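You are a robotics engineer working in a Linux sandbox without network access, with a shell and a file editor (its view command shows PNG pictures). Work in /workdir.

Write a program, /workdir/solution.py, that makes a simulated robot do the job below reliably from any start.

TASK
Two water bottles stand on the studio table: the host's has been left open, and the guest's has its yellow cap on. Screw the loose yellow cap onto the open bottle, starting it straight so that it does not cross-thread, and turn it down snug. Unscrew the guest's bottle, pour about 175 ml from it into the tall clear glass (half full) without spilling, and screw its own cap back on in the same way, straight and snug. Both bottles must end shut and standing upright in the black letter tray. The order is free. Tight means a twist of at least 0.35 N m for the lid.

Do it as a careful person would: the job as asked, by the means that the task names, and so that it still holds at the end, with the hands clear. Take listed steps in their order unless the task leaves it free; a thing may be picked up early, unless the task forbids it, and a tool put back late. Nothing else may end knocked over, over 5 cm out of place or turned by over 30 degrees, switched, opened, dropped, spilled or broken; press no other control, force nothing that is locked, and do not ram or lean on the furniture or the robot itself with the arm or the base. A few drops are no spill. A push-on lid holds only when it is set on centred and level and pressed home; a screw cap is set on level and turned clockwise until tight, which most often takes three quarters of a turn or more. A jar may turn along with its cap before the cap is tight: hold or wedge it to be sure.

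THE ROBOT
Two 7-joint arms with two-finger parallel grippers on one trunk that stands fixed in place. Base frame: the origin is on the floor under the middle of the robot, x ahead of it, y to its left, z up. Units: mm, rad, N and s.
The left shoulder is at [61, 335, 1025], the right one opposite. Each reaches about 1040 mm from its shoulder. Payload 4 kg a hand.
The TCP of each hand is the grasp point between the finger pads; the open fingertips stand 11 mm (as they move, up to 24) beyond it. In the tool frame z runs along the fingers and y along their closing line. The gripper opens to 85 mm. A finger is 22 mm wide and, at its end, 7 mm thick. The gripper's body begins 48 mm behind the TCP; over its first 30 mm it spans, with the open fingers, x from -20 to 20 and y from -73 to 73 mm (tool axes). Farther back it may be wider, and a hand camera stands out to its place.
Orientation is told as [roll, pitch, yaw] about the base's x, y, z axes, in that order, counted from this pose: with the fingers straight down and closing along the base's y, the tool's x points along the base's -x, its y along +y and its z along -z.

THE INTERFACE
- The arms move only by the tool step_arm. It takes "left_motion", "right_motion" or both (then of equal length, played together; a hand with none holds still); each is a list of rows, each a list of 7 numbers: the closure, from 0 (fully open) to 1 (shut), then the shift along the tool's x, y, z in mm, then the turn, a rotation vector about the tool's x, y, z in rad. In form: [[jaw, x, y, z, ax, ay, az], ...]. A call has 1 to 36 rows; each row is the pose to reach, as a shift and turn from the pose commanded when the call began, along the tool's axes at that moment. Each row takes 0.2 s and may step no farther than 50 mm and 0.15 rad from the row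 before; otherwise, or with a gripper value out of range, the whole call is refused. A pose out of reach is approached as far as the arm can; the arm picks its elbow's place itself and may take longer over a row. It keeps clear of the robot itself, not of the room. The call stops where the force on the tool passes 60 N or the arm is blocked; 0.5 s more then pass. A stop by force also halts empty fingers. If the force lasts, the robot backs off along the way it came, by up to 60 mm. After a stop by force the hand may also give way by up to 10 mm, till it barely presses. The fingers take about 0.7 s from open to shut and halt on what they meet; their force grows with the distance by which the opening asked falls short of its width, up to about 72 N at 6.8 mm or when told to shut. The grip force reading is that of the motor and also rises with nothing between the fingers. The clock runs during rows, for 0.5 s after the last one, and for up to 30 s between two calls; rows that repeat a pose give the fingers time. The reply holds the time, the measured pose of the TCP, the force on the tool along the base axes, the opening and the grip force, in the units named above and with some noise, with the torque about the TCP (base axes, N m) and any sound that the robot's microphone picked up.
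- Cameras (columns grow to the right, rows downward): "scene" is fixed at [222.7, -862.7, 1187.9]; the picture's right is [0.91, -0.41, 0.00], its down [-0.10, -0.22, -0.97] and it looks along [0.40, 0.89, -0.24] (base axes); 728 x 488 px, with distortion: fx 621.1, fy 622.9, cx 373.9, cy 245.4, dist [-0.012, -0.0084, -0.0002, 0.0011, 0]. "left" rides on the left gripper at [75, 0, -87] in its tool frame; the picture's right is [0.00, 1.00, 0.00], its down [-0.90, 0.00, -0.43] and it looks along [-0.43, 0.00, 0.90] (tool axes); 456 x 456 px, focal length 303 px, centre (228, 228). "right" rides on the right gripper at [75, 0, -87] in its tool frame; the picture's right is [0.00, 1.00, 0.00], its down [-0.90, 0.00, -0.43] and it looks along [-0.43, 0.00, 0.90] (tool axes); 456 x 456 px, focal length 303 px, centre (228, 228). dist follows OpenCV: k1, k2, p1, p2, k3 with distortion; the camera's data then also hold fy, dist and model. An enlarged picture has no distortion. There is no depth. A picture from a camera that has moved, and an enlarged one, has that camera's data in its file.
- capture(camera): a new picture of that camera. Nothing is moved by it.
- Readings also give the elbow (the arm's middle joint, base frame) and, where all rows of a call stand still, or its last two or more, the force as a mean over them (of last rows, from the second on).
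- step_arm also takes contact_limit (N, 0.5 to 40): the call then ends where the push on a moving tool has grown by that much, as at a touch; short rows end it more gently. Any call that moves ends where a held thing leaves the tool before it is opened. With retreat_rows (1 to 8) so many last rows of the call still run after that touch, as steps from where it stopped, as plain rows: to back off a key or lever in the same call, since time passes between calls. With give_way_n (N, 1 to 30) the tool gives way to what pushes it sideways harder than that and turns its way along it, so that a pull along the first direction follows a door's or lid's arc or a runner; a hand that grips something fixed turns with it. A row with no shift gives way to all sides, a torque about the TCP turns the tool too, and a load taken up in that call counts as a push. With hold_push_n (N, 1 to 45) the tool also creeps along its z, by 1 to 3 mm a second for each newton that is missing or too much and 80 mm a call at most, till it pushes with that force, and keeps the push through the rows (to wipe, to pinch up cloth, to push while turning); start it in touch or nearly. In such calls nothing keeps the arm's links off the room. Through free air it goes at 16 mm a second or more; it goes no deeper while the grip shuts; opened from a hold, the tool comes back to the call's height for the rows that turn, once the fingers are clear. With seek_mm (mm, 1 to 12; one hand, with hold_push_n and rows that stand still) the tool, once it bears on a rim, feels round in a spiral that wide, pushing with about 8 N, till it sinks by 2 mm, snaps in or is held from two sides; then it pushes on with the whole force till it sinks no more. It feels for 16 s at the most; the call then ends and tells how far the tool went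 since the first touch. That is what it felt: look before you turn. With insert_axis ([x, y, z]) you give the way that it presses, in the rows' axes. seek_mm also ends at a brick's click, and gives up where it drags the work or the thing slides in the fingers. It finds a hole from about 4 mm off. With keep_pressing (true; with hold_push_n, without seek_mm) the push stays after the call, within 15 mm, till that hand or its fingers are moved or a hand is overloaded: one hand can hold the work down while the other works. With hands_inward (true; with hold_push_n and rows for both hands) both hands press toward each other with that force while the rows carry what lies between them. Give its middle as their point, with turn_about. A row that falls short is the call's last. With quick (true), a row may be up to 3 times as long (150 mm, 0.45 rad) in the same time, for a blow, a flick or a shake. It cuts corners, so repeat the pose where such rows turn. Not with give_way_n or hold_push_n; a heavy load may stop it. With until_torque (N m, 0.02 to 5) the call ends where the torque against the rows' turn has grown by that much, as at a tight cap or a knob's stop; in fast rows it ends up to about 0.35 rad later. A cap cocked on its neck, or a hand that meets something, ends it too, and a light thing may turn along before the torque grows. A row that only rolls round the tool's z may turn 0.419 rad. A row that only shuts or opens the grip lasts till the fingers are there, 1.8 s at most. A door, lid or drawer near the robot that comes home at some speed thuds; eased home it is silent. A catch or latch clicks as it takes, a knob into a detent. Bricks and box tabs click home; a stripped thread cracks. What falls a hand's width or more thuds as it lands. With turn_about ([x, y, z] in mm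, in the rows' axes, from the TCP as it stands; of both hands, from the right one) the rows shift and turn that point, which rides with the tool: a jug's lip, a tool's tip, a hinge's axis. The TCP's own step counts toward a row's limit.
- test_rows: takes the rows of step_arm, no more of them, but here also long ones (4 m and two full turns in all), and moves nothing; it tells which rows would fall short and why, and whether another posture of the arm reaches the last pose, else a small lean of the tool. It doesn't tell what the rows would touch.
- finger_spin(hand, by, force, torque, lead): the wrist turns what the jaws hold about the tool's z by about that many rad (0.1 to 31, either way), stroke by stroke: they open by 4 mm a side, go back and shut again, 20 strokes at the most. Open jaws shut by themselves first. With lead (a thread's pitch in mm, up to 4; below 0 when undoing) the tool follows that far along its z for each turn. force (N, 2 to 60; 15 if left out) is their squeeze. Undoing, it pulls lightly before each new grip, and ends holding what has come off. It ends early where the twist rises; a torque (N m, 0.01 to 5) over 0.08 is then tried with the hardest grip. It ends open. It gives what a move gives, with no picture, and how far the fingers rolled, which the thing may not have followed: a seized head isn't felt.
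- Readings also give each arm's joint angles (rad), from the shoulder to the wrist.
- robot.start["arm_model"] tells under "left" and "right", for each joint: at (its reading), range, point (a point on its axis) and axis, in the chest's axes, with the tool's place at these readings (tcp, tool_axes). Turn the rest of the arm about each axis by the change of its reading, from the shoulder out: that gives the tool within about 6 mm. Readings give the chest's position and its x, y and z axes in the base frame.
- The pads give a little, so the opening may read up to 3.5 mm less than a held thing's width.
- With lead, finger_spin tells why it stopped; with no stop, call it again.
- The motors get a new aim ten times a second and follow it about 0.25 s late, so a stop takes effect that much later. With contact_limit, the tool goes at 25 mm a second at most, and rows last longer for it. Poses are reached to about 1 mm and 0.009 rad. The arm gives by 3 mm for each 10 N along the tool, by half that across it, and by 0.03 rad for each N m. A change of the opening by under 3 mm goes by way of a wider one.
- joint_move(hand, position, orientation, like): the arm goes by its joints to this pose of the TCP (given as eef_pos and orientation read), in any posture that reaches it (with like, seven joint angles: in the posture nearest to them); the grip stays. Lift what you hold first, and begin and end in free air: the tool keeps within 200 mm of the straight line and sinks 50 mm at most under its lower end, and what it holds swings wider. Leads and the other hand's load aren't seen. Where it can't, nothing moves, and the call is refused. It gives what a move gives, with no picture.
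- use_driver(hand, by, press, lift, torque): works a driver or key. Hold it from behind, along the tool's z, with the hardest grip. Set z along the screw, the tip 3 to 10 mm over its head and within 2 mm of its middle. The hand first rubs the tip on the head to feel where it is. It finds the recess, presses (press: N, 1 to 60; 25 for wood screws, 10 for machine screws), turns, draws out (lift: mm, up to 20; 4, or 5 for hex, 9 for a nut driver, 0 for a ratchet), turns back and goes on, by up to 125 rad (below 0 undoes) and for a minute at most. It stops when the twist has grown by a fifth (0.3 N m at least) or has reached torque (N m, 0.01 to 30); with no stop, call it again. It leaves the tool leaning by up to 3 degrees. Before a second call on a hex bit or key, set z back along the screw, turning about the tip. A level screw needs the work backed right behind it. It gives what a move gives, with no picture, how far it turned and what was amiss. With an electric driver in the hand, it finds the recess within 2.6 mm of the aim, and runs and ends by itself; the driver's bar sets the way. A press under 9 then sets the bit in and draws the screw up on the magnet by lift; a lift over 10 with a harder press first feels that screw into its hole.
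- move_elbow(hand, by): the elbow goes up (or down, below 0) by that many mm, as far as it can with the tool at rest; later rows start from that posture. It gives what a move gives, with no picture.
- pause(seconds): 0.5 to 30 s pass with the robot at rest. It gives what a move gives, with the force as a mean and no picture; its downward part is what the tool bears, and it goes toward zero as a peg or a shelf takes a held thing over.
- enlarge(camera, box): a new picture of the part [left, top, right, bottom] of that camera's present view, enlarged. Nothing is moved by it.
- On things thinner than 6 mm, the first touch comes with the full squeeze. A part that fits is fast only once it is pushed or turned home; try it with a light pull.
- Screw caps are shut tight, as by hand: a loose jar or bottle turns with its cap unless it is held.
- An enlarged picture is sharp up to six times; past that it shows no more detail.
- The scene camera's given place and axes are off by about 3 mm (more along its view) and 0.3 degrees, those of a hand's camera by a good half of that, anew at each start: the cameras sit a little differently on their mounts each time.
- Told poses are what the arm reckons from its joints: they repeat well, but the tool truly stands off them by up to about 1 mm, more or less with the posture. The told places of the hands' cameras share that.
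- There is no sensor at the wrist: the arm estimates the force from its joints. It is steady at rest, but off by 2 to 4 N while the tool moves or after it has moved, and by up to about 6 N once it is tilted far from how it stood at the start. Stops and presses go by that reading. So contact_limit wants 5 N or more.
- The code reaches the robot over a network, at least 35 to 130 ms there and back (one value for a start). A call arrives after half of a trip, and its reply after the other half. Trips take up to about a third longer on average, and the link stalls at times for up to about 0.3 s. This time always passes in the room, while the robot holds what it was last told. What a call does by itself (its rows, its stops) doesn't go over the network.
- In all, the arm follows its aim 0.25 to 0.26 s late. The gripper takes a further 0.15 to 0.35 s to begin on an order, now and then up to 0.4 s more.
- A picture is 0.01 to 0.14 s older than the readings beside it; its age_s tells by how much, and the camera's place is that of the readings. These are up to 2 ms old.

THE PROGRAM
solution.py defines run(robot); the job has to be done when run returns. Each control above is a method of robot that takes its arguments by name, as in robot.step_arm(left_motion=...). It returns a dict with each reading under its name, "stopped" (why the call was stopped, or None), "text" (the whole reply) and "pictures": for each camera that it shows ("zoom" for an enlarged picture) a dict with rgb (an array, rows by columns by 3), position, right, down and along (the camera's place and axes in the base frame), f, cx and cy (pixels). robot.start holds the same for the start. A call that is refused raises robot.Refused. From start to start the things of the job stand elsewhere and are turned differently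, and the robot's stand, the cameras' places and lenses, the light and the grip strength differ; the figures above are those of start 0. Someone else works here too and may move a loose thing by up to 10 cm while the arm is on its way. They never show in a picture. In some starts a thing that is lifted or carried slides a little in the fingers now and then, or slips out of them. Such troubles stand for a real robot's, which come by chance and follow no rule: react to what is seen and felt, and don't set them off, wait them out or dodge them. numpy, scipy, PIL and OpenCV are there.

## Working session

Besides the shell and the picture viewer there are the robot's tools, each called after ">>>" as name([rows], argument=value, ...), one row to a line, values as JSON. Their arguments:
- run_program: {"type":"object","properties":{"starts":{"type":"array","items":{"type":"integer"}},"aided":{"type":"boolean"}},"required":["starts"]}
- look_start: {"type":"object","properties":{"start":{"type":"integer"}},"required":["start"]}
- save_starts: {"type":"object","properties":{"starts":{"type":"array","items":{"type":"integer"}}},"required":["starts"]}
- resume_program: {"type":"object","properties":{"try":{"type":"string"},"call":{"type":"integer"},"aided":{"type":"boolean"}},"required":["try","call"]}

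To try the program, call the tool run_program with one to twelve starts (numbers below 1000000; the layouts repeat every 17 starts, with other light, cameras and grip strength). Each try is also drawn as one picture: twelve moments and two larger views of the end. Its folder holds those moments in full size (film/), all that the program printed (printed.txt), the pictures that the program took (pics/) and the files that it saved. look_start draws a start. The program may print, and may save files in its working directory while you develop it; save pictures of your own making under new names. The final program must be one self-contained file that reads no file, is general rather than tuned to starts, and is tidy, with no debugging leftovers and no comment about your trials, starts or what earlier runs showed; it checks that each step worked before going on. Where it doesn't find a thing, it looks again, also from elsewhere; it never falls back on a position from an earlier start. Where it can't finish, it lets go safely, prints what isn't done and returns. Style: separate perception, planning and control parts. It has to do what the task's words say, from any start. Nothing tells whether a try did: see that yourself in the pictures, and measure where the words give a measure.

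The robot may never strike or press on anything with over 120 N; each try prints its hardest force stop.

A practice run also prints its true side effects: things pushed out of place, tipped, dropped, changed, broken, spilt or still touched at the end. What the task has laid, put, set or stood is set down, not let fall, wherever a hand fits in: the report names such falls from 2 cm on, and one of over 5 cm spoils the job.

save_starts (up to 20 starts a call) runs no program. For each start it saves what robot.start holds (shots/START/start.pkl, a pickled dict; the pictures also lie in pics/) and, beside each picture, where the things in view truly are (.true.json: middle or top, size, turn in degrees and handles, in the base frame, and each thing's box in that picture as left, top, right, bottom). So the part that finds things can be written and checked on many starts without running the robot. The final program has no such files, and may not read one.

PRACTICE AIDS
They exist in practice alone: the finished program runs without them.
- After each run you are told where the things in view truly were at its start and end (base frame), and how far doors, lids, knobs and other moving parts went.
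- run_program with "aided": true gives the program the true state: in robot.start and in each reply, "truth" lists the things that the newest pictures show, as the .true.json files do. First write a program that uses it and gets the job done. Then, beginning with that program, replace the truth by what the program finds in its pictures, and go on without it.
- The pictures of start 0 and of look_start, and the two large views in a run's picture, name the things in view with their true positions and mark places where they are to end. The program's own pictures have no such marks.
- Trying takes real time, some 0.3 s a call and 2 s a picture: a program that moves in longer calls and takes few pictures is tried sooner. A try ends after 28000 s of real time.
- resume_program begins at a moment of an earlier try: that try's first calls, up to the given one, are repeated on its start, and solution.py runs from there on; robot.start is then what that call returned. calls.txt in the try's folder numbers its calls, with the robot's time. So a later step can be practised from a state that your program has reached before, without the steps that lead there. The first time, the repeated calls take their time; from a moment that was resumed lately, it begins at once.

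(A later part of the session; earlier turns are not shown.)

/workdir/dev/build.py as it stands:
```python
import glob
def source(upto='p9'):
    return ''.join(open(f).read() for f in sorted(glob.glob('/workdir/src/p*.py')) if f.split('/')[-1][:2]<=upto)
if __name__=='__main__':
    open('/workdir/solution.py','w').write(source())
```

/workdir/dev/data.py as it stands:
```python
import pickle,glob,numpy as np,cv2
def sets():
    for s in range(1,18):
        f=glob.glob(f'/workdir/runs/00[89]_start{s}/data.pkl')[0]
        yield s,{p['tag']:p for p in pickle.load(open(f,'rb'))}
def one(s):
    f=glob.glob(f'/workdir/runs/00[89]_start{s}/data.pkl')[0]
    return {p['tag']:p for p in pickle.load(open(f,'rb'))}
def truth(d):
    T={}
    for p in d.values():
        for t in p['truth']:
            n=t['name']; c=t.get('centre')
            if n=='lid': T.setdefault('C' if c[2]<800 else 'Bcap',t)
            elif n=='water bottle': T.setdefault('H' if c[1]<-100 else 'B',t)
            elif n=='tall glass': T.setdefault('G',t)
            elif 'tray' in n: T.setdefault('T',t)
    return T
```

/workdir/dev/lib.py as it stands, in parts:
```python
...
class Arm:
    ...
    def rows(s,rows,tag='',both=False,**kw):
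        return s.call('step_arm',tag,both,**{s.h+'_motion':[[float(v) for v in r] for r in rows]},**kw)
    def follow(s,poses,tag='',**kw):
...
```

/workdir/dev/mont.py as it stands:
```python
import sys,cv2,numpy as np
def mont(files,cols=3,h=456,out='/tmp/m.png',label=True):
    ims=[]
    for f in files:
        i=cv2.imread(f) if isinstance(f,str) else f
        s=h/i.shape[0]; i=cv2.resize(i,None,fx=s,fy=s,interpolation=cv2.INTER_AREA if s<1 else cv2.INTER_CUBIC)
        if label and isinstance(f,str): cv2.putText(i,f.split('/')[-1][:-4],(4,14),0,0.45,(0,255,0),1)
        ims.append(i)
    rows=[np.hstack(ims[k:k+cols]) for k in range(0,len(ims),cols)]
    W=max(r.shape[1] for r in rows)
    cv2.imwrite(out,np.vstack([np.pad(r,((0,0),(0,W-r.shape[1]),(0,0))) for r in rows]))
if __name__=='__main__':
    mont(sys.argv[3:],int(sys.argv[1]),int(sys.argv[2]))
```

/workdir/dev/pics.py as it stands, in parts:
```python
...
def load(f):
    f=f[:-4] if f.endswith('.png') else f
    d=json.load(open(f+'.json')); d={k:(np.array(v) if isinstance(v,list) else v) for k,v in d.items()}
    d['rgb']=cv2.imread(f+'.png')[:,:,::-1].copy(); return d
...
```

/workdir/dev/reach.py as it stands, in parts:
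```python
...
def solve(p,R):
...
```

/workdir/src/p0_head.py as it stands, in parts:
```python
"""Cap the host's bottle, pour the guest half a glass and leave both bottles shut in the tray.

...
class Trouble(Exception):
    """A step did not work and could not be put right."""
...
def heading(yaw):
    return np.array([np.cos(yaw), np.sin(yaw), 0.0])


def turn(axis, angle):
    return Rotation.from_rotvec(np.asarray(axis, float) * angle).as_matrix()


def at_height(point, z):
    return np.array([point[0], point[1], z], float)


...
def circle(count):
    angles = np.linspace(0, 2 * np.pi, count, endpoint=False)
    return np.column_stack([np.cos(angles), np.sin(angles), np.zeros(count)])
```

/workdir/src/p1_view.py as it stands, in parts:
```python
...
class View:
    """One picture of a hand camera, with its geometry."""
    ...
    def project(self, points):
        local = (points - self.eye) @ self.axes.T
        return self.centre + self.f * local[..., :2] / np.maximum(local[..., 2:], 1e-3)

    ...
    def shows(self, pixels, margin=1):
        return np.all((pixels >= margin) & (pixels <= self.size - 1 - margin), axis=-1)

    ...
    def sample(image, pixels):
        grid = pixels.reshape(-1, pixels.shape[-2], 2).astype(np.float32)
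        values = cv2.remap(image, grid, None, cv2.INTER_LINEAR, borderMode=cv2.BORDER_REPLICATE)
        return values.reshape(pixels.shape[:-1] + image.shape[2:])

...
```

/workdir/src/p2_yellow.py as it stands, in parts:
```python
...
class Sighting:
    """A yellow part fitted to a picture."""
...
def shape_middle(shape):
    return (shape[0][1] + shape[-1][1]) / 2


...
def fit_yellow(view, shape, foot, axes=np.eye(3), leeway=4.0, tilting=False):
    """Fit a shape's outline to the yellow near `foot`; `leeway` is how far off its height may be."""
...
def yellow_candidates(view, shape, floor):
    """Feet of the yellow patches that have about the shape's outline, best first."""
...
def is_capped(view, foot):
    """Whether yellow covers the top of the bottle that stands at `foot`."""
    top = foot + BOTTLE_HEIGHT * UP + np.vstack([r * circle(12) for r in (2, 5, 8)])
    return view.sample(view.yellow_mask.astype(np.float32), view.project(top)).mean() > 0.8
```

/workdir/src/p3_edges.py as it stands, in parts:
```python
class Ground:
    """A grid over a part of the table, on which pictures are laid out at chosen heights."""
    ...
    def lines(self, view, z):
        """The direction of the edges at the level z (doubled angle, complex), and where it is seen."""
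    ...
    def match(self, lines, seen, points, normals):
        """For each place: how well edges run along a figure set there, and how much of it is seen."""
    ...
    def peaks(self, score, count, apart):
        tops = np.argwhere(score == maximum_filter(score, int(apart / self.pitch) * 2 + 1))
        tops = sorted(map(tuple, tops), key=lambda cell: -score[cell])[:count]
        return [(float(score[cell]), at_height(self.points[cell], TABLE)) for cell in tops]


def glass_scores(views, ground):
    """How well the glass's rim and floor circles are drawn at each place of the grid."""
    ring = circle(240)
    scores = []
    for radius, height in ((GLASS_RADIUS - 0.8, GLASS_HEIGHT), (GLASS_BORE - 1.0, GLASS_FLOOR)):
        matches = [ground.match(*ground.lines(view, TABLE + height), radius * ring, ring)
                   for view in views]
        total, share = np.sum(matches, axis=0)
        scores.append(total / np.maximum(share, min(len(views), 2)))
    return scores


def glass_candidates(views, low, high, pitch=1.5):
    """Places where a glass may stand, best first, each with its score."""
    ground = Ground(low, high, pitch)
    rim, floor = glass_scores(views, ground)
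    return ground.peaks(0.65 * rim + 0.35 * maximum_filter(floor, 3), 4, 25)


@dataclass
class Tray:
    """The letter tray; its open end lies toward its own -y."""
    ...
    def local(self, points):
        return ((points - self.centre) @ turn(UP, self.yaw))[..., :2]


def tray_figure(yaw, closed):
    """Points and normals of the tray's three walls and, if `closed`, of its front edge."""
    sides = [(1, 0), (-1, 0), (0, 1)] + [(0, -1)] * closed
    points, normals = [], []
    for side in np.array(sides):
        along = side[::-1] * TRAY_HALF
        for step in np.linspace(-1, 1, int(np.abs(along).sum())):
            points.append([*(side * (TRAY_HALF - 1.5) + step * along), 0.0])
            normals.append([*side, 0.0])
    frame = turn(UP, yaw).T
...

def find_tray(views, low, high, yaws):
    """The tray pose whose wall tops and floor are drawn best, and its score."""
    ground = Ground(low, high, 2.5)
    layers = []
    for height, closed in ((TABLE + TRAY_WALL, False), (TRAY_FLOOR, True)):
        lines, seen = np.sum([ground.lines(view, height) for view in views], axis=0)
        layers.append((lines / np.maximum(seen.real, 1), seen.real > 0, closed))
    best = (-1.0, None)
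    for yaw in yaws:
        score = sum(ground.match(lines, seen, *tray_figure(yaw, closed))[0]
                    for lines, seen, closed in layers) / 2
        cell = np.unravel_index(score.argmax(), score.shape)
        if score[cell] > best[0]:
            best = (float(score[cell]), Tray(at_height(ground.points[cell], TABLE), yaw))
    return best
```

View /tmp/m.png

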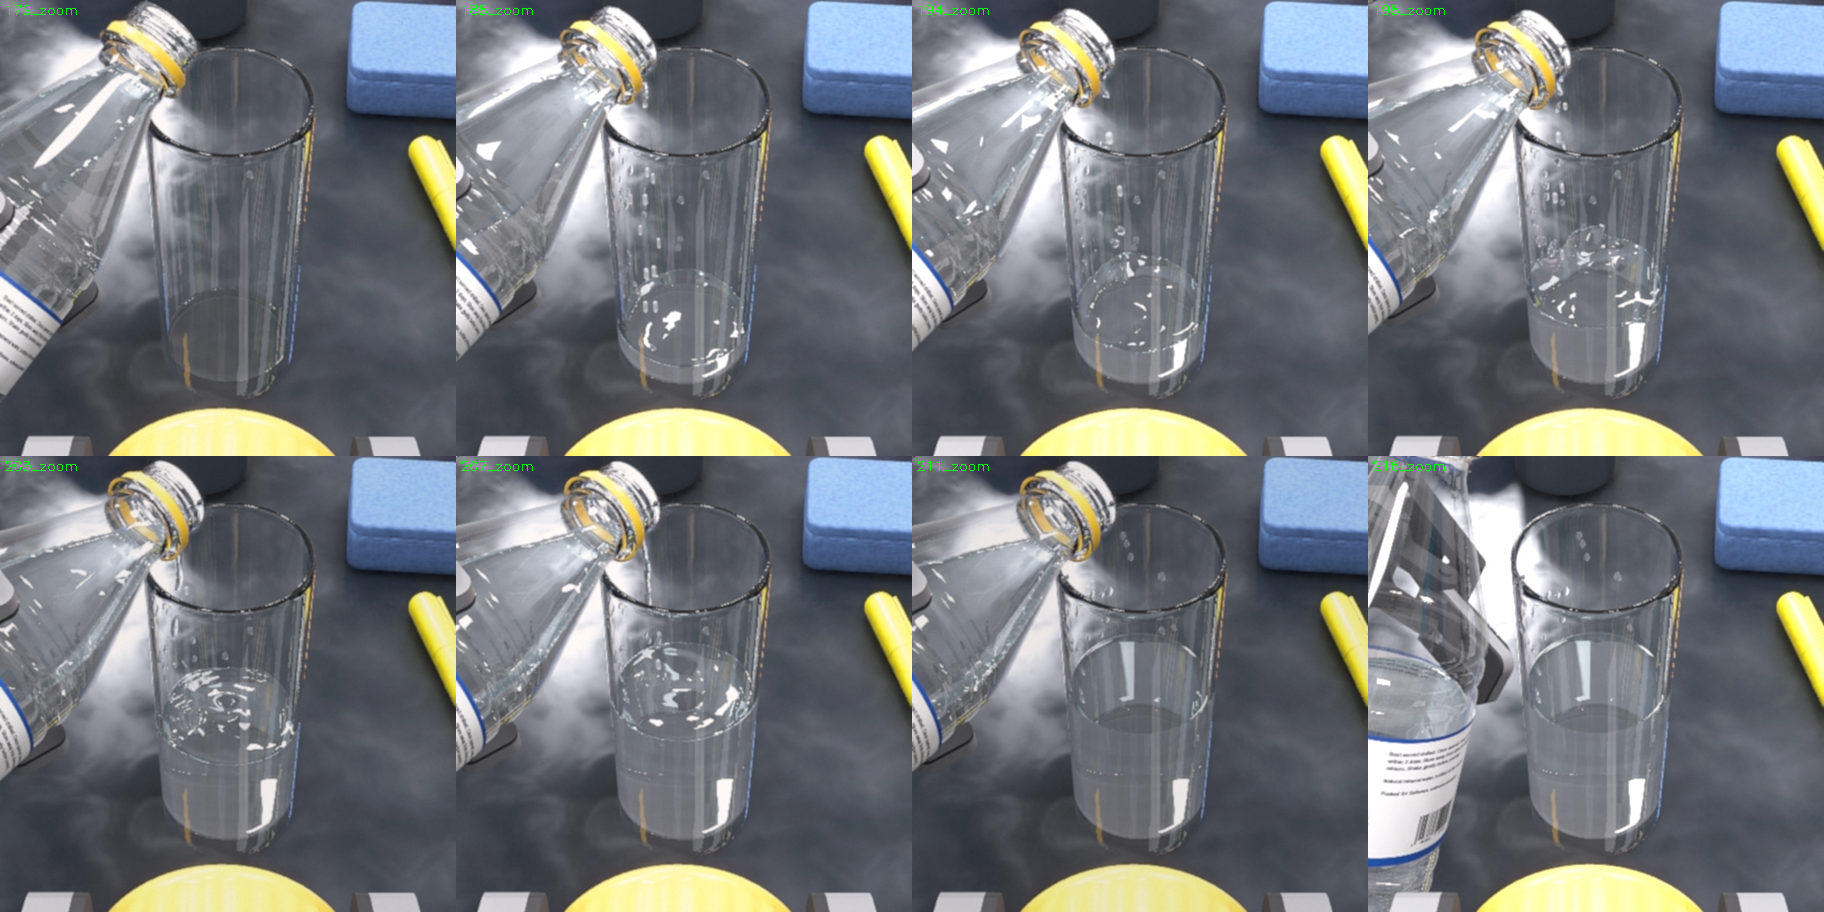

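```bash
cd /workdir; for r in 004 005 006; do echo == $r; grep -A1 -E "^\[right" runs/${r}_start0/printed.txt | grep -v '^--' | paste - - | sed -E 's/ +/ /g; s/\[right //; s/step_arm//; s/q=.*//; s/stop=None//; s/o=\[[^,]*,[^,]*,/o=[/' | cut -c1-190 | awk -v r=$r '{if(r!="004"|| NR%2==0) print}' | head -34; done
```

```text
== 004
 grip] t=43.6 	 r p=[648.1, -359.8, 982.7] o=[ -3.142] F=[2.29, -0.92, 0.82] M=[0.03, 0.4, -0.11] w=31.6 g=46.8 
 turn -0.8] t=47.4 	 r p=[648.3, -359.4, 981.3] o=[ -1.564] F=[0.2, 0.3, 5.6] M=[0.42, 0.3, -0.82] w=31.6 g=43.4 
 turn 0.75] t=51.0 	 r p=[648.4, -358.7, 980.1] o=[ -1.485] F=[-1.3, 1.1, 6.3] M=[-0.09, -0.12, 0.01] w=31.6 g=41.1 
 turn 0.75] t=54.4 	 r p=[648.0, -359.4, 979.0] o=[ -2.985] F=[0.1, -2.3, 6.6] M=[-0.07, 0.13, -0.07] w=31.6 g=40.5 
 turn 0.75] t=58.0 	 r p=[647.5, -359.4, 978.0] o=[ 1.797] F=[-0.6, 1.6, 3.6] M=[-0.28, 0.3, -0.05] w=31.2 g=40.0 
 turn 0.75] t=61.4 stop=stopped in row 3 (right hand): the torque grew by the amount asked; the commanded pose is now the measured one	 r p=[648.2, -358.5, 977.1] o=[ 0.572] F=[0.2, -1.0, -0
== 005
 ] t=76.7 	 r p=[647.7, -357.8, 1097.4] o=[ 0.454] F=[1.0, -0.9, -1.0] M=[0.37, 0.18, -0.11] w=60.1 g=0.1 
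 ] t=79.3 	 r p=[450.0, -399.9, 1129.7] o=[ 1.644] F=[1.0, 2.0, 1.4] M=[-0.22, 0.21, -0.16] w=60.1 g=0.1 
 ] t=119.6 	 r p=[530.7, -10.9, 1069.7] o=[ 0.642] F=[0.0, 0.1, -0.7] M=[0.21, 0.22, -0.21] w=60.1 g=0.0 
 ] t=121.3 	 r p=[530.3, -9.7, 974.2] o=[ 0.642] F=[-0.5, 1.3, -1.2] M=[-0.1, -0.05, 0.02] w=60.1 g=0.1 
 grip] t=123.7 	 l p=[530.1, -10.1, 860.5] o=[ 2.534] F=[-1.07, -1.1, 0.41] M=[0.32, 0.01, 0.32] w=56.4 g=0.1 
 turn -0.05] t=125.0 	 l p=[530.1, -10.1, 860.5] o=[ 2.534] F=[-0.7, -1.0, 0.2] M=[0.26, 0.04, 0.21] w=56.4 g=0.0 
 turn -0.05] t=125.8 	 l p=[530.1, -10.1, 860.5] o=[ 2.534] F=[-1.1, -1.2, -0.2] M=[0.22, -0.04, 0.29] w=56.4 g=0.0 
 turn -0.05] t=126.6 	 l p=[530.1, -10.1, 860.5] o=[ 2.534] F=[-1.2, -0.6, -0.3] M=[0.25, 0.0, 0.25] w=56.4 g=0.0 
 turn -0.05] t=127.4 	 l p=[530.1, -10.1, 860.5] o=[ 2.534] F=[-1.3, -0.8, -0.8] M=[0.23, -0.06, 0.25] w=56.4 g=0.1 
 turn -0.05] t=128.3 	 l p=[530.1, -10.1, 860.5] o=[ 2.534] F=[-1.2, -1.1, -1.2] M=[0.29, -0.13, 0.29] w=56.4 g=0.1 
 turn -0.8] t=129.5 	 l p=[530.1, -10.1, 860.6] o=[ 2.534] F=[-0.2, -1.1, -0.4] M=[0.26, -0.11, 0.29] w=56.4 g=0.1 
 turn -0.8] t=130.7 	 l p=[530.1, -10.1, 860.6] o=[ 2.534] F=[-1.3, -1.8, -0.5] M=[0.28, -0.08, 0.42] w=56.4 g=0.0 
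 turn -0.8] t=132.2 	 l p=[530.1, -10.1, 860.5] o=[ 2.534] F=[0.2, -1.2, 0.4] M=[0.36, 0.03, 0.31] w=56.4 g=0.0 
 turn -0.8] t=133.6 	 l p=[530.1, -10.1, 860.5] o=[ 2.534] F=[0.4, -1.0, -0.9] M=[0.29, 0.02, 0.22] w=56.4 g=0.1 
 turn -0.8] t=135.0 	 l p=[530.2, -10.1, 860.5] o=[ 2.534] F=[-1.2, -2.2, -1.4] M=[0.25, -0.15, 0.45] w=56.4 g=0.2 
 turn -0.3] t=136.0 	 l p=[530.1, -10.1, 860.5] o=[ 2.534] F=[-1.5, -2.4, -1.6] M=[0.23, -0.17, 0.58] w=56.4 g=0.0 
 turn -0.3] t=137.0 	 l p=[530.1, -10.1, 860.5] o=[ 2.534] F=[-1.2, -2.2, -0.4] M=[0.31, 0.03, 0.56] w=56.4 g=0.1 
 turn -0.3] t=138.0 	 l p=[530.1, -10.1, 860.5] o=[ 2.534] F=[-0.4, -2.3, -0.7] M=[0.29, 0.05, 0.49] w=56.4 g=0.1 
 turn -0.3] t=139.0 	 l p=[530.1, -10.1, 860.5] o=[ 2.534] F=[-0.1, -2.1, -0.4] M=[0.34, 0.12, 0.42] w=56.4 g=0.0 
 ] t=141.4 	 l p=[530.1, -10.1, 860.5] o=[ 2.534] F=[-1.3, -2.0, -1.5] M=[0.17, -0.02, 0.42] w=56.4 g=0.0 
== 006
joint_move ] t=143.5 	 r p=[529.6, -9.7, 1064.4] o=[ 1.244] F=[1.2, -2.4, -1.7] M=[0.5, 0.03, -0.03] w=60.1 g=0.0 
 ] t=145.3 	 r p=[529.8, -10.0, 981.0] o=[ 1.245] F=[0.1, -1.0, -0.3] M=[0.26, -0.03, 0.1] w=60.1 g=0.1 
 grip] t=147.6 	 l p=[530.4, -9.7, 869.8] o=[ 2.367] F=[-1.07, -1.21, -0.18] M=[0.33, 0.02, 0.31] w=62.4 g=69.7 
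 turn -0.05] t=148.7 	 l p=[530.7, -9.3, 870.0] o=[ 2.377] F=[-2.1, -2.0, -0.2] M=[0.31, -0.1, 0.9] w=62.4 g=70.1 
 turn -0.05] t=150.3 	 l p=[530.6, -9.4, 870.1] o=[ 2.377] F=[-1.4, -1.2, -0.8] M=[0.22, 0.03, 0.59] w=61.6 g=57.4 
 turn -0.05] t=151.1 	 l p=[530.7, -9.6, 870.1] o=[ 2.372] F=[-1.2, -4.1, 0.2] M=[0.41, 0.09, 0.96] w=61.6 g=57.2 
 turn -0.05] t=151.9 	 l p=[530.8, -9.4, 870.1] o=[ 2.381] F=[-1.9, -3.0, -0.5] M=[0.26, -0.03, 0.99] w=61.6 g=57.3 
 turn -0.05] t=152.7 	 l p=[530.8, -9.6, 870.1] o=[ 2.372] F=[-2.6, -3.6, 0.3] M=[0.43, 0.11, 1.04] w=61.6 g=56.8 
 turn -0.8] t=154.1 	 l p=[530.7, -9.8, 870.1] o=[ 2.356] F=[-1.0, -3.3, -2.0] M=[0.14, -0.38, 0.38] w=61.6 g=57.0 
 turn -0.8] t=155.3 	 l p=[530.6, -10.1, 870.2] o=[ 2.349] F=[-0.5, -2.0, -0.6] M=[0.35, -0.1, 0.21] w=61.6 g=57.3 
 turn -0.8] t=156.7 	 l p=[530.7, -10.2, 870.2] o=[ 2.351] F=[-0.1, -2.6, 0.1] M=[0.34, -0.11, 0.36] w=61.6 g=57.9 
 turn -0.8] t=158.1 	 l p=[530.9, -10.1, 870.2] o=[ 2.358] F=[0.3, -1.9, -0.8] M=[0.31, -0.07, 0.15] w=61.6 g=57.0 
 turn -0.8] t=159.5 	 l p=[531.0, -9.9, 870.2] o=[ 2.361] F=[0.0, -2.7, 0.8] M=[0.47, 0.11, 0.45] w=61.6 g=56.9 
 turn -0.3] t=160.6 	 l p=[530.8, -9.8, 870.2] o=[ 2.361] F=[0.5, -1.9, 0.8] M=[0.47, 0.1, 0.31] w=61.6 g=56.9 
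 turn -0.3] t=161.8 	 l p=[530.7, -9.6, 870.2] o=[ 2.363] F=[0.0, -2.5, 0.2] M=[0.35, -0.05, 0.44] w=61.6 g=57.0 
 turn -0.3] t=162.8 	 l p=[530.7, -9.7, 870.2] o=[ 2.361] F=[-0.3, -1.7, -0.6] M=[0.4, -0.21, 0.37] w=61.6 g=57.5 
 turn -0.3] t=163.8 	 l p=[530.7, -9.7, 870.2] o=[ 2.363] F=[0.5, -0.5, 0.6] M=[0.46, 0.0, 0.21] w=61.6 g=57.4 
 ] t=166.1 	 l p=[530.7, -9.7, 870.2] o=[ 2.365] F=[1.0, 0.0, 0.9] M=[0.54, 0.1, 0.11] w=61.6 g=57.3 
```

```bash
cd /workdir; grep -A1 -E "^\[right" runs/004_start0/printed.txt | grep -v '^--' | paste - - | sed -E 's/ +/ /g; s/\[right //; s/step_arm//; s/q=.*//; s/stop=None//; s/o=\[[^,]*,[^,]*,/o=[/; s/stop=stopped[^\t]*/STOP/' | cut -c1-150; python3 -c "
import pickle,numpy as np
np.set_printoptions(precision=1,suppress=True,linewidth=200)
for s in range(0,17,3):
    d=pickle.load(open(f'shots/{s}/start.pkl','rb')); print(s,d['left_eef_pos'],d['left_orientation'],d['right_eef_pos'],d['right_orientation'],d['chest position'])
m=d['arm_model']['right']; print(np.array(m['point']),np.array(m['range']).T,m['tcp'])
"
```

```text
pause ] t=40.9 	 l p=[647.8, -358.6, 865.0] o=[ 2.274] F=[0.52, -0.22, -0.38] M=[0.15, -0.06, 0.22] w=61.6 g=7.9 
 grip] t=43.6 	 r p=[648.1, -359.8, 982.7] o=[ -3.142] F=[2.29, -0.92, 0.82] M=[0.03, 0.4, -0.11] w=31.6 g=46.8 
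 turn -0.8] t=45.6 	 r p=[648.2, -358.4, 982.4] o=[ -2.354] F=[0.6, 0.9, 5.2] M=[0.29, 0.37, -0.71] w=31.2 g=40.0 
 turn -0.8] t=47.4 	 r p=[648.3, -359.4, 981.3] o=[ -1.564] F=[0.2, 0.3, 5.6] M=[0.42, 0.3, -0.82] w=31.6 g=43.4 
 turn -0.8] t=49.2 	 r p=[647.8, -359.0, 980.3] o=[ -0.772] F=[-1.7, -0.4, 6.1] M=[0.39, 0.14, -0.83] w=31.2 g=40.6 
 turn 0.75] t=51.0 	 r p=[648.4, -358.7, 980.1] o=[ -1.485] F=[-1.3, 1.1, 6.3] M=[-0.09, -0.12, 0.01] w=31.6 g=41.1 
 turn 0.75] t=52.7 	 r p=[648.6, -359.1, 979.6] o=[ -2.234] F=[-1.3, 0.8, 6.7] M=[-0.05, -0.27, -0.13] w=31.6 g=40.3 
 turn 0.75] t=54.4 	 r p=[648.0, -359.4, 979.0] o=[ -2.985] F=[0.1, -2.3, 6.6] M=[-0.07, 0.13, -0.07] w=31.6 g=40.5 
 turn 0.75] t=56.2 	 r p=[648.3, -359.6, 978.5] o=[ 2.552] F=[-1.4, -0.2, 5.7] M=[-0.39, 0.09, 0.0] w=31.2 g=40.2 
 turn 0.75] t=58.0 	 r p=[647.5, -359.4, 978.0] o=[ 1.797] F=[-0.6, 1.6, 3.6] M=[-0.28, 0.3, -0.05] w=31.2 g=40.0 
 turn 0.75] t=59.7 	 r p=[647.5, -359.1, 977.5] o=[ 1.055] F=[0.0, 1.7, 5.2] M=[-0.03, 0.48, 0.01] w=31.2 g=40.9 
 turn 0.75] t=61.4 STOP	 r p=[648.2, -358.5, 977.1] o=[ 0.572] F=[0.2, -1.0, -0.9] M=[0.24, 0.21, -0.27] w=30.8 g=39.0 
finger_spin ] t=75.2 stop=the twist at the wrist rose to the torque asked for	 l p=[648.4, -358.5, 865.0] o=[ 2.262] F=[-0.37, -2.6, -0.53] M=[0.09, 0
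0 [446.5, 110.8, 1110.7] [0.0, 0.0, 0.0] [337.3, -166.7, 1194.8] [0.0, 0.0, 0.0] [-0.0, 0.0, 1024.7]
3 [436.3, 144.9, 1111.3] [-0.002, 0.0, -0.002] [403.9, -218.8, 1141.0] [0.0, -0.002, 0.0] [0.2, 0.1, 1024.9]
6 [367.9, 76.7, 1159.1] [0.0, 0.0, -0.002] [324.7, -188.6, 1214.3] [0.002, 0.002, 0.005] [-0.1, 0.0, 1024.7]
9 [419.2, 188.7, 1149.5] [0.0, 0.0, 0.0] [410.0, -208.4, 1110.9] [0.0, 0.0, -0.002] [0.2, -0.1, 1024.8]
12 [342.1, 156.5, 1213.4] [0.002, 0.0, 0.005] [429.3, -163.3, 1110.8] [0.002, 0.002, -0.002] [0.3, 0.0, 1024.8]
15 [432.8, 155.4, 1110.6] [0.002, 0.0, -0.002] [429.3, -163.9, 1133.9] [-0.002, -0.001, 0.002] [0.1, 0.1, 1024.9]
[[  60.  -330.  -128.4]
 [  60.1 -335.4    0. ]
 [ 114.8 -341.1  203.2]
 [ 166.1 -335.2  407.2]
 [ 339.4 -219.4  415. ]
 [ 429.1 -163.2  418.6]
 [ 429.2 -163.5  251.1]] [[-3.1 -2.2 -3.1  0.  -3.1 -2.  -3.1]
 [ 3.1  2.2  3.1  2.5  3.1  2.   3.1]] [429.4, -163.8, 109.1]
```

```bash
cd /workdir/src; python3 - <<'E'
s=open('p3_edges.py').read()
a=s.index('def glass_scores'); b=s.index('@dataclass\nclass Tray')
s=s[:a]+'''def glass_candidates(views, low, high, pitch):
    """Places where a glass's rim and floor circles are both drawn, best first, with their scores."""
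    ground = Ground(np.subtract(low, 40), np.add(high, 40), pitch)
    ring = circle(240)
    scores = []
    for radius, height in ((GLASS_RADIUS - 0.8, GLASS_HEIGHT), (GLASS_BORE - 1.0, GLASS_FLOOR)):
        total, share = np.sum([ground.match(*ground.lines(view, TABLE + height), radius * ring, ring)
                               for view in views], axis=0)
        scores.append(np.maximum(total, 0) / np.maximum(share, min(len(views), 2)))
    rim, floor = scores
    return ground.peaks(np.sqrt(rim * maximum_filter(floor, 5)), 6, 25)


def level_evidence(empty, view, glass):
    """Heights in the glass, and how clearly a water line has appeared at each since it was empty."""
    change = cv2.GaussianBlur(view.tone - empty.tone, (0, 0), 0.8)
    heights = np.arange(GLASS_FLOOR - 6, GLASS_HEIGHT - 10, 0.5)
    facing = np.arctan2(*(view.eye - glass)[1::-1])
    evidence = []
    for side in (0, np.pi):
        arc = np.array([heading(facing + side + a) for a in np.linspace(-0.9, 0.9, 61)])
        wall = glass + GLASS_BORE * arc + heights[:, None, None] * UP
        rise = gaussian_filter1d(view.sample(change, view.project(wall)), 2.0, axis=0, order=1)
        evidence.append(np.median(-2 * rise, axis=1))
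    return heights, evidence


'''+s[b:]
open('p3_edges.py','w').write(s)
E
cd ../dev; cat > t_level.py <<'E'
import build,pics; exec(build.source('p3'))
from mont import mont
np.set_printoptions(precision=2,suppress=True,linewidth=190)
P='/workdir/runs/007_start0/pics/'
e=View(pics.load(P+'179_zoom')); g=np.array([626,311,750.])
c=glass_candidates([e],g[:2]-20,g[:2]+20,0.8); print(c[:2]); g=c[0][1]
ims=[]
for n in (183,188,194,198,203,207,211,216):
    v=View(pics.load(P+f'{n}_zoom')); h,(f,b)=level_evidence(e,v,g)
    print(n,h[f.argmax()],h[b.argmax()],h[(f+b).argmax()],glass_candidates([v],g[:2]-20,g[:2]+20,0.8)[0])
    im=np.clip(128+(v.tone-e.tone)*300,0,255).astype(np.uint8)[:,110:350]; im=cv2.cvtColor(im,cv2.COLOR_GRAY2BGR)
    pl=np.full((456,120,3),255,np.uint8)
    for y,col in ((f,(0,0,255)),(b,(255,0,0))): cv2.polylines(pl,[np.c_[40+y*1000,456-h*3].astype(np.int32)],False,col)
    ims.append(np.hstack([im,pl]))
mont(ims,4,400)
E
python3 t_level.py
```

```text
[(0.4154667258262634, array([626.8, 309.4, 750. ])), (0.13259710371494293, array([570. , 320.6, 750. ]))]
183 24.5 17.0 16.0 (0.4737471044063568, array([626.8, 307.8, 750. ]))
188 26.0 10.5 26.0 (0.4495616555213928, array([626. , 310.2, 750. ]))
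194 37.0 35.0 37.0 (0.43385612964630127, array([626. , 310.2, 750. ]))
198 99.0 10.5 98.5 (0.40278205275535583, array([625.2, 310.2, 750. ]))
203 75.0 64.5 65.0 (0.4129236340522766, array([626., 307., 750.]))
207 102.0 78.0 77.5 (0.4030815362930298, array([626.8, 307.8, 750. ]))
211 132.0 84.0 84.0 (0.3944443166255951, array([624.4, 307.8, 750. ]))
216 132.5 84.0 84.0 (0.5287389159202576, array([625.2, 309.4, 750. ]))
```

View /tmp/m.png

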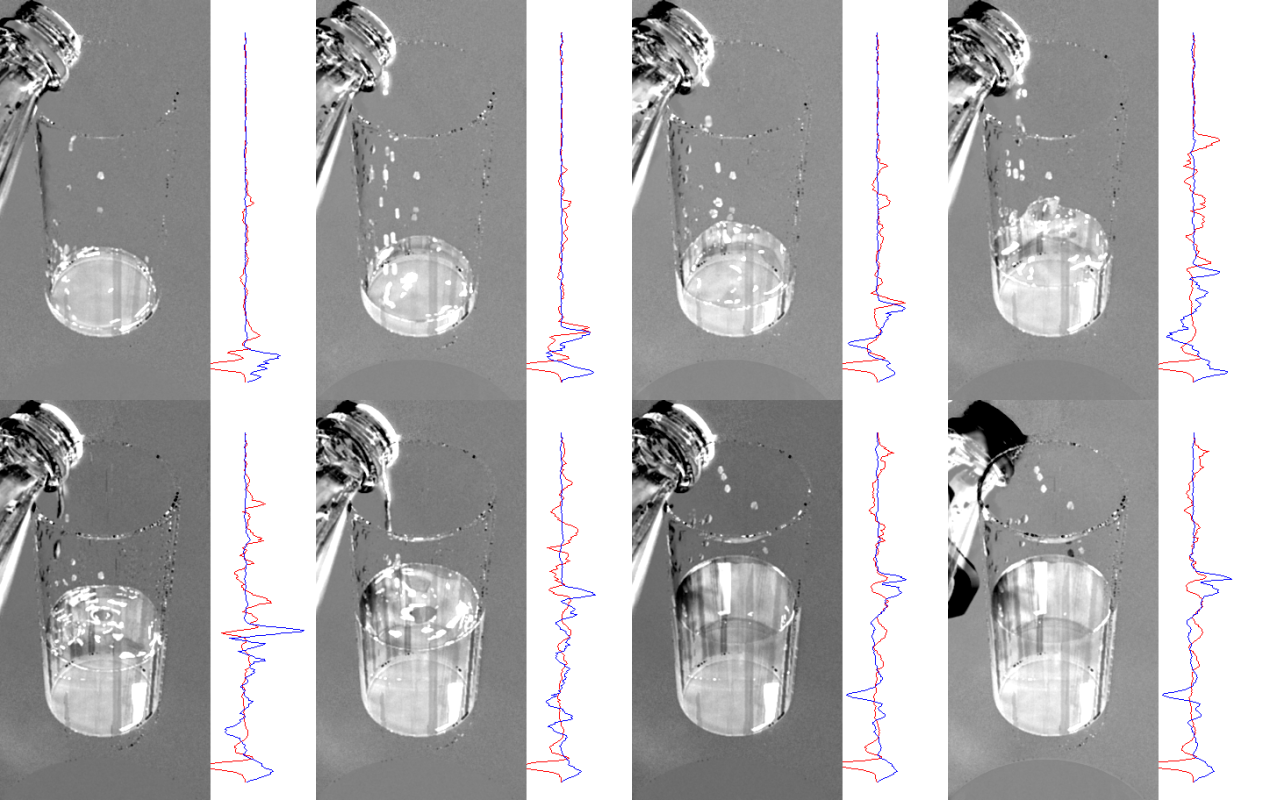

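```bash
cd /workdir/src; python3 - <<'E'
s=open('p3_edges.py').read()
a=s.index('def level_evidence'); b=s.index('@dataclass\nclass Tray')
s=s[:a]+'''def water_level(empty, view, glass):
    """The water's height over the glass's foot: up to there its far wall no longer looks empty."""
    change = view.tone - empty.tone
    change = np.abs(cv2.GaussianBlur(change - np.median(change), (0, 0), 1.0))
    wet = np.minimum(change / max(6 * np.median(change), 0.05), 1).astype(np.float32)
    heights = np.arange(GLASS_FLOOR, GLASS_HEIGHT - 35, 0.5)
    away = np.arctan2(*(glass - view.eye)[1::-1])
    arc = np.array([heading(away + angle) for angle in np.linspace(-1.0, 1.0, 61)])
    wall = glass + GLASS_BORE * arc + heights[:, None, None] * UP
    share = view.sample(wet, view.project(wall)).mean(1)
    return float(heights[np.cumsum(share - 0.55).argmax()])


'''+s[b:]
open('p3_edges.py','w').write(s)
E
cd ../dev; cat > t_level.py <<'E'
import build,pics; exec(build.source('p3'))
P='/workdir/runs/007_start0/pics/'
e=View(pics.load(P+'179_zoom')); g=np.array([626,311,750.])
g=glass_candidates([e],g[:2]-20,g[:2]+20,0.8)[0][1]
print([water_level(e,View(pics.load(P+f'{n}_zoom')),g) for n in (183,188,194,198,203,207,211,216)])
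E
python3 t_level.py; python3 -c "
from data import *
from mont import mont
d=one(3); e=one(9)
mont([d['start_scene']['rgb'][230:450,260:560,::-1].copy(),d['R2']['rgb'][60:260,0:200,::-1].copy(),e['L1']['rgb'][20:260,200:456,::-1].copy()],3,450)"
```

```text
[18.0, 25.5, 35.5, 49.5, 64.5, 78.5, 84.0, 83.0]
```

View /tmp/m.png

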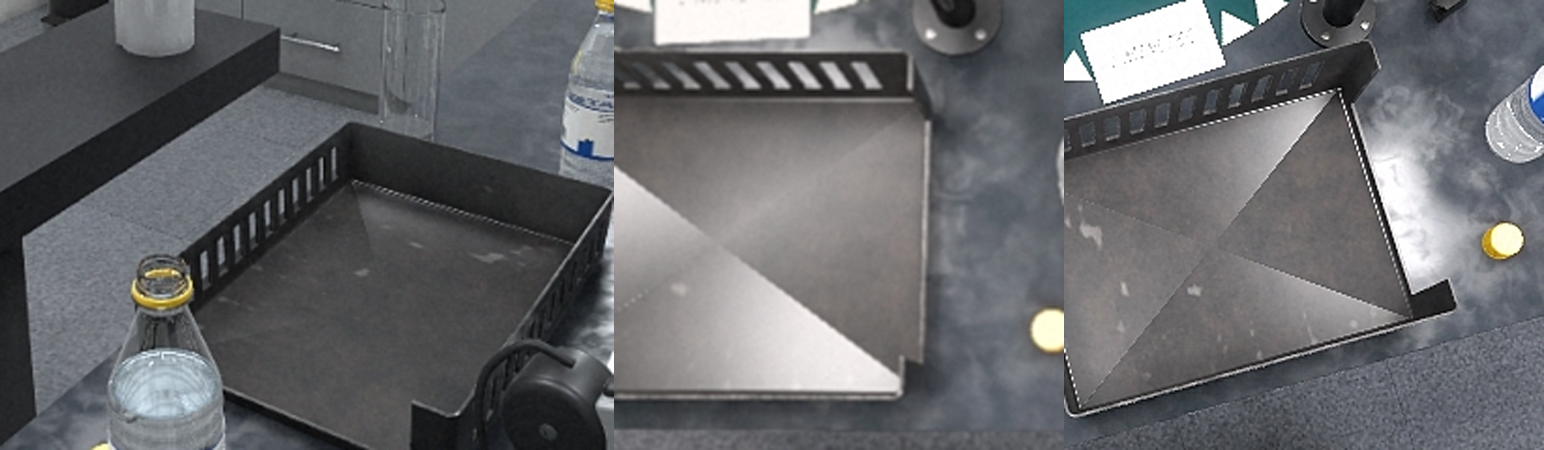

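```bash
cd /workdir/src; python3 - <<'E'
s=open('p3_edges.py').read()
s=s.replace('''        return ((points - self.centre) @ turn(UP, self.yaw))[..., :2]
''','''        return ((points - self.centre) @ turn(UP, self.yaw))[..., :2]

    def contains(self, point, margin=0.0):
        return bool(np.all(np.abs(self.local(point)) < TRAY_HALF - margin))

    def walls(self):
        """Points along everything that stands at full height, the stubs at the open end included."""
        stubs = [[side * (TRAY_HALF[0] - inset), -TRAY_HALF[1], 0.0]
                 for side in (-1, 1) for inset in (12, 24, 36)]
        points = np.vstack([tray_figure(0.0, False)[0][::4], stubs])
        return self.centre + points @ turn(UP, self.yaw).T
''')
s+='''

class Eye:
    """The camera of one hand."""

    def __init__(self, robot, hand):
        self.robot, self.hand = robot, hand
        self.shift = np.zeros(3)
        self.model = self.wide()
        self.place = hand.frame.T @ (self.model.eye - hand.position)
        self.axes = self.model.axes @ hand.frame

    def view(self, picture):
        return View(picture, self.hand.frame @ self.shift)

    def wide(self):
        return self.view(self.robot.capture(camera=self.hand.side)["pictures"][self.hand.side])

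    def close(self, point, span):
        """An enlarged view, `span` mm wide, round a point; None if the point is out of sight."""
        local = self.axes @ (self.hand.frame.T @ (point - self.hand.position) - self.place)
        size, f = self.model.size, self.model.f
        pixel = self.model.centre + f * local[:2] / max(local[2], 1e-3)
        if local[2] < 20 or not self.model.shows(pixel, 0):
            return None
        half = int(np.clip(span / 2 * f / local[2], size.min() / 12, size.min() / 2))
        corner = np.clip(pixel.astype(int) - half, 0, size - 2 * half)
        box = [int(v) for v in (*corner, *(corner + 2 * half))]
        return self.view(self.robot.enlarge(camera=self.hand.side, box=box)["pictures"]["zoom"])

    def measure(self, shape, foot):
        """The exact foot of an upright yellow part that stands at about `foot`, or None."""
        view = self.close(foot + shape_middle(shape) * UP, 64)
        if view is None:
            return None
        seen = fit_yellow(view, shape, foot)
        if seen.support < 0.6 or abs(seen.foot[2] - foot[2]) > 10:
            return None
        if shape is not CAP and is_capped(view, seen.foot) != (shape is SHUT_NECK):
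            return None
        return seen.foot

    def measure_glass(self, foot, reach=25):
        """The exact foot of a glass that stands at about `foot`, or None."""
        view = self.close(foot + GLASS_HEIGHT / 2 * UP, 190)
        return view and locate_glass(view, foot, reach)
'''
s=s.replace('''def water_level(''','''def locate_glass(view, near, reach):
    """The foot of the glass in an enlarged view, if it stands within `reach` of `near`."""
    score, foot = glass_candidates([view], near[:2] - reach, near[:2] + reach, 0.8)[0]
    return foot if score > 0.3 else None


def water_level(''')
open('p3_edges.py','w').write(s)
E
cat > p4_plan.py <<'E'


# ---------------------------------------------------------------- planning

SHOULDERS = {"left": np.array([61.0, 335.0, 1025.0]), "right": np.array([61.0, -335.0, 1025.0])}
UPPER_ARM, FOREARM, HAND_LENGTH = 420.8, 314.3, 309.5
JOINT_LIMITS = np.array([3.05, 2.2, 3.05, 2.53, 3.05, 2.04, 3.05])

SAFE_HEIGHT = 1100.0
BODY_GRIP = 115.0       # TCP over the bottle's foot when the body is held
CAP_GRIP = 26.0         # TCP over the cap's lower edge when the cap is held
HOVER = 70.0            # how far above a grip from the top the hand looks
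STAND_OFF = 75.0        # how far behind a grip from the side the hand looks
HOLD_PITCH = deg(12)
LOW_CARRY = TABLE + 35
HIGH_CARRY = TABLE + TRAY_WALL + 22
POUR_CARRY = TABLE + GLASS_HEIGHT + 25
READY_TILT = deg(55)    # no water runs yet
MOST_TILT = deg(88)


def side_frame(yaw, pitch):
    """Tool axes with the fingers toward `yaw` and `pitch` below level, the camera on top."""
    along = np.cos(pitch) * heading(yaw) - np.sin(pitch) * UP
    across = heading(yaw - np.pi / 2)
    return np.column_stack([np.cross(across, along), across, along])


def top_frame(yaw):
    return side_frame(yaw, np.pi / 2)


def upright(yaw):
    """Axes of an upright thing that share their y with a hand that heads toward `yaw`."""
    return turn(UP, yaw + np.pi)


def bearing(start, end):
    return float(np.arctan2(end[1] - start[1], end[0] - start[0]))


def wrap(angle):
    return (angle + np.pi) % (2 * np.pi) - np.pi


def posture(side, position, frame):
    """Joint angles that reach a pose with the elbow up."""
    arm = position - HAND_LENGTH * frame[:, 2] - SHOULDERS[side]
    swing = np.arctan2(arm[1], arm[0])
    bend = np.arccos(np.clip((arm @ arm - UPPER_ARM ** 2 - FOREARM ** 2)
                             / (2 * UPPER_ARM * FOREARM), -1, 1))
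    lift = (np.arctan2(np.hypot(*arm[:2]), arm[2])
            - np.arctan2(FOREARM * np.sin(bend), UPPER_ARM + FOREARM * np.cos(bend)))
    wrist = (turn(UP, swing) @ turn([0, 1, 0], lift + bend)).T @ frame @ np.diag([-1, -1, 1])
    twist, flex = np.arctan2(wrist[1, 2], wrist[0, 2]), np.arccos(np.clip(wrist[2, 2], -1, 1))
    roll = np.arctan2(wrist[2, 1], -wrist[2, 0])
    if abs(twist) > np.pi / 2:
        twist, flex, roll = wrap(twist + np.pi), -flex, wrap(roll + np.pi)
    sign = 1 if side == "left" else -1
    return np.array([-sign * swing, lift, 0, bend, sign * twist, flex, sign * roll])


def slack(side, poses):
    """The least room that any joint has left in any of the poses."""
    angles = np.array([posture(side, *pose) for pose in poses])
    return min((JOINT_LIMITS - np.abs(angles)).min(), angles[:, 3].min() - 0.2)


def room(points, radii, obstacles):
    """The least horizontal distance between some discs and the bottles or glass at `obstacles`."""
    if not len(obstacles):
        return np.inf
    apart = np.linalg.norm(np.asarray(points)[:, None, :2] - np.array(obstacles)[:, :2], axis=2)
    return float((apart.min(1) - radii).min()) - BOTTLE_RADIUS


def hand_room(grip, yaw, obstacles, stand_off=0.0):
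    """Room round the left hand, wrist and forearm when they hold a bottle from the side."""
    back = np.arange(0, HAND_LENGTH + stand_off, 20)
    hand = grip - back[:, None] * heading(yaw)
    forearm = hand[-1] + np.array([[40], [80], [120]]) * heading(bearing(hand[-1], SHOULDERS["left"]))
    radii = np.append(np.where(back < 100 + stand_off, 72, 52), [50, 45, 35])
    return room(np.vstack([hand, forearm]), radii, obstacles)


def strain(joint_slack, free_room):
    """What a plan costs for coming near the joints' limits or other things; inf if it cannot go."""
    if joint_slack < 0.02 or free_room < 8:
        return np.inf
    return 4 * max(0, 1 - joint_slack / 0.3) ** 2 + 4 * max(0, 1 - free_room / 70) ** 2


def cheapest(options, what):
    cost, choice = min(options, key=lambda option: option[0], default=(np.inf, None))
    if cost == np.inf:
        raise Trouble(f"no way to {what}")
    return choice


def hold_poses(foot, yaw):
    """The left hand's poses above, before and round a bottle's body."""
    grip, frame = foot + BODY_GRIP * UP, side_frame(yaw, HOLD_PITCH)
    before = grip - STAND_OFF * heading(yaw)
    return (at_height(before, SAFE_HEIGHT), frame), (before, frame), (grip, frame)


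def hold_options(foot, obstacles):
    for yaw in deg(np.arange(-90, 31, 5)):
        poses = hold_poses(foot, yaw)
        level = (at_height(poses[1][0], 960), poses[1][1])
        cost = strain(slack("left", (*poses, level)), hand_room(foot, yaw, obstacles, STAND_OFF))
        yield cost + 0.3 * abs(yaw - bearing(SHOULDERS["left"], foot)), yaw


def plan_hold(foot, obstacles):
    """The heading from which the left hand best holds a bottle."""
    return cheapest(hold_options(foot, obstacles), "hold the bottle")


def top_slack(side, foot, heights):
    frame = top_frame(bearing(SHOULDERS[side], foot))
    return slack(side, [(at_height(foot, z), frame) for z in heights])


def plan_spot(tray, wish, obstacles):
    """A place in the tray, near `wish`, at which both hands can work on a bottle; and the heading."""
    options = []
    for x, y in product(range(-50, 51, 25), range(-100, 101, 25)):
        foot = tray.place(x, y)
        cost = strain(top_slack("right", foot, (980, SAFE_HEIGHT)), room([foot], 75, obstacles))
        if cost < np.inf:
            hold, yaw = min(hold_options(foot, obstacles))
            options.append((cost + hold + gap((x, y), wish) / 60, (foot, yaw)))
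    return cheapest(options, "work on the bottle in the tray")


def trace(corners, step):
    """Evenly spaced points along a line with corners."""
    corners = np.array(corners, float)
    ends = np.append(0, np.cumsum(np.linalg.norm(np.diff(corners, axis=0), axis=1)))
    along = np.linspace(0, ends[-1], int(ends[-1] / step) + 2)
    return np.column_stack([np.interp(along, ends, column) for column in corners.T])


def plan_route(start, goal, yaws, tray, obstacles, from_side):
    """Corners of the way that a bottle's foot takes: as low as it can be, and on the robot's side."""
    far = max(start[0], goal[0]) + 10
    vias = product(np.arange(far, tray.centre[0] - 180, -30),
                   np.arange(min(start[1], goal[1]) - 30, max(start[1], goal[1]) + 60, 30))
    walls, options = tray.walls(), []
    for via in [[], *([at_height(point, TABLE)] for point in vias)]:
        corners = [at_height(point, TABLE) for point in (start, *via, goal)]
        points = trace(corners, 15)
        free = room(points, BOTTLE_RADIUS, obstacles)
        if from_side:
            turns = np.linspace(*yaws, len(points))
            free = min(free, *(hand_room(p, yaw, obstacles) for p, yaw in zip(points[::3], turns[::3])))
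        low = room(points, 0, walls) > 22
        length = sum(gap(a, b) for a, b in zip(corners, corners[1:]))
        options.append((strain(1, free) + length / 100 + 2 * (not low),
                        [at_height(point, LOW_CARRY if low else HIGH_CARRY) for point in corners]))
    return cheapest(options, "carry the bottle")


def plan_cap_pick(foot, tray, obstacles):
    """The heading at which the right hand has most room round a cap that lies at `foot`."""
    ahead, options = bearing(SHOULDERS["right"], foot), []
    body = np.array([[0, 0, 0], [75, 0, 0], [-30, 0, 0], [0, 40, 0], [0, -40, 0]])
    fingers = np.array([[0, y, 0] for y in (-36, -18, 0, 18, 36)])
    for yaw in ahead + deg(np.arange(-150, 151, 15)):
        frame = turn(UP, yaw).T
        free = min(room(foot + body @ frame, np.array([46, 32, 32, 25, 25]), obstacles),
                   room(foot + fingers @ frame, 12 - BOTTLE_RADIUS, tray.walls()))
        options.append((strain(1, free + 6) + 0.2 * abs(yaw - ahead), yaw))
    return cheapest(options, "reach the cap")


def pour_pose(load, glass, yaw, tilt):
    """The hand's pose that tilts its bottle over the glass with the lip as low as is safe."""
    forward = heading(yaw + np.pi / 2)
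    profile = trace([(MOUTH_RADIUS, MOUTH_HEIGHT), (14, 211), (17, 196), (14, 188),
                     (BOTTLE_RADIUS, 128), (BOTTLE_RADIUS, 0)], 2)
    out, up = (profile - profile[0]).T
    angle = max(tilt, READY_TILT)
    ahead = 3 + out * np.cos(angle) + up * np.sin(angle)
    drop = out * np.sin(angle) - up * np.cos(angle)
    near_rim = np.minimum(ahead + GLASS_RADIUS + 7, 0) * 4
    lip_z = max((drop + near_rim).max() + TABLE + GLASS_HEIGHT + 9, drop.max() + HIGH_CARRY - 5)
    lip = load.foot + load.axes @ [0, -MOUTH_RADIUS, MOUTH_HEIGHT]

    def frame(angle):
        return turn(heading(yaw), -angle) @ upright(yaw) @ load.axes.T

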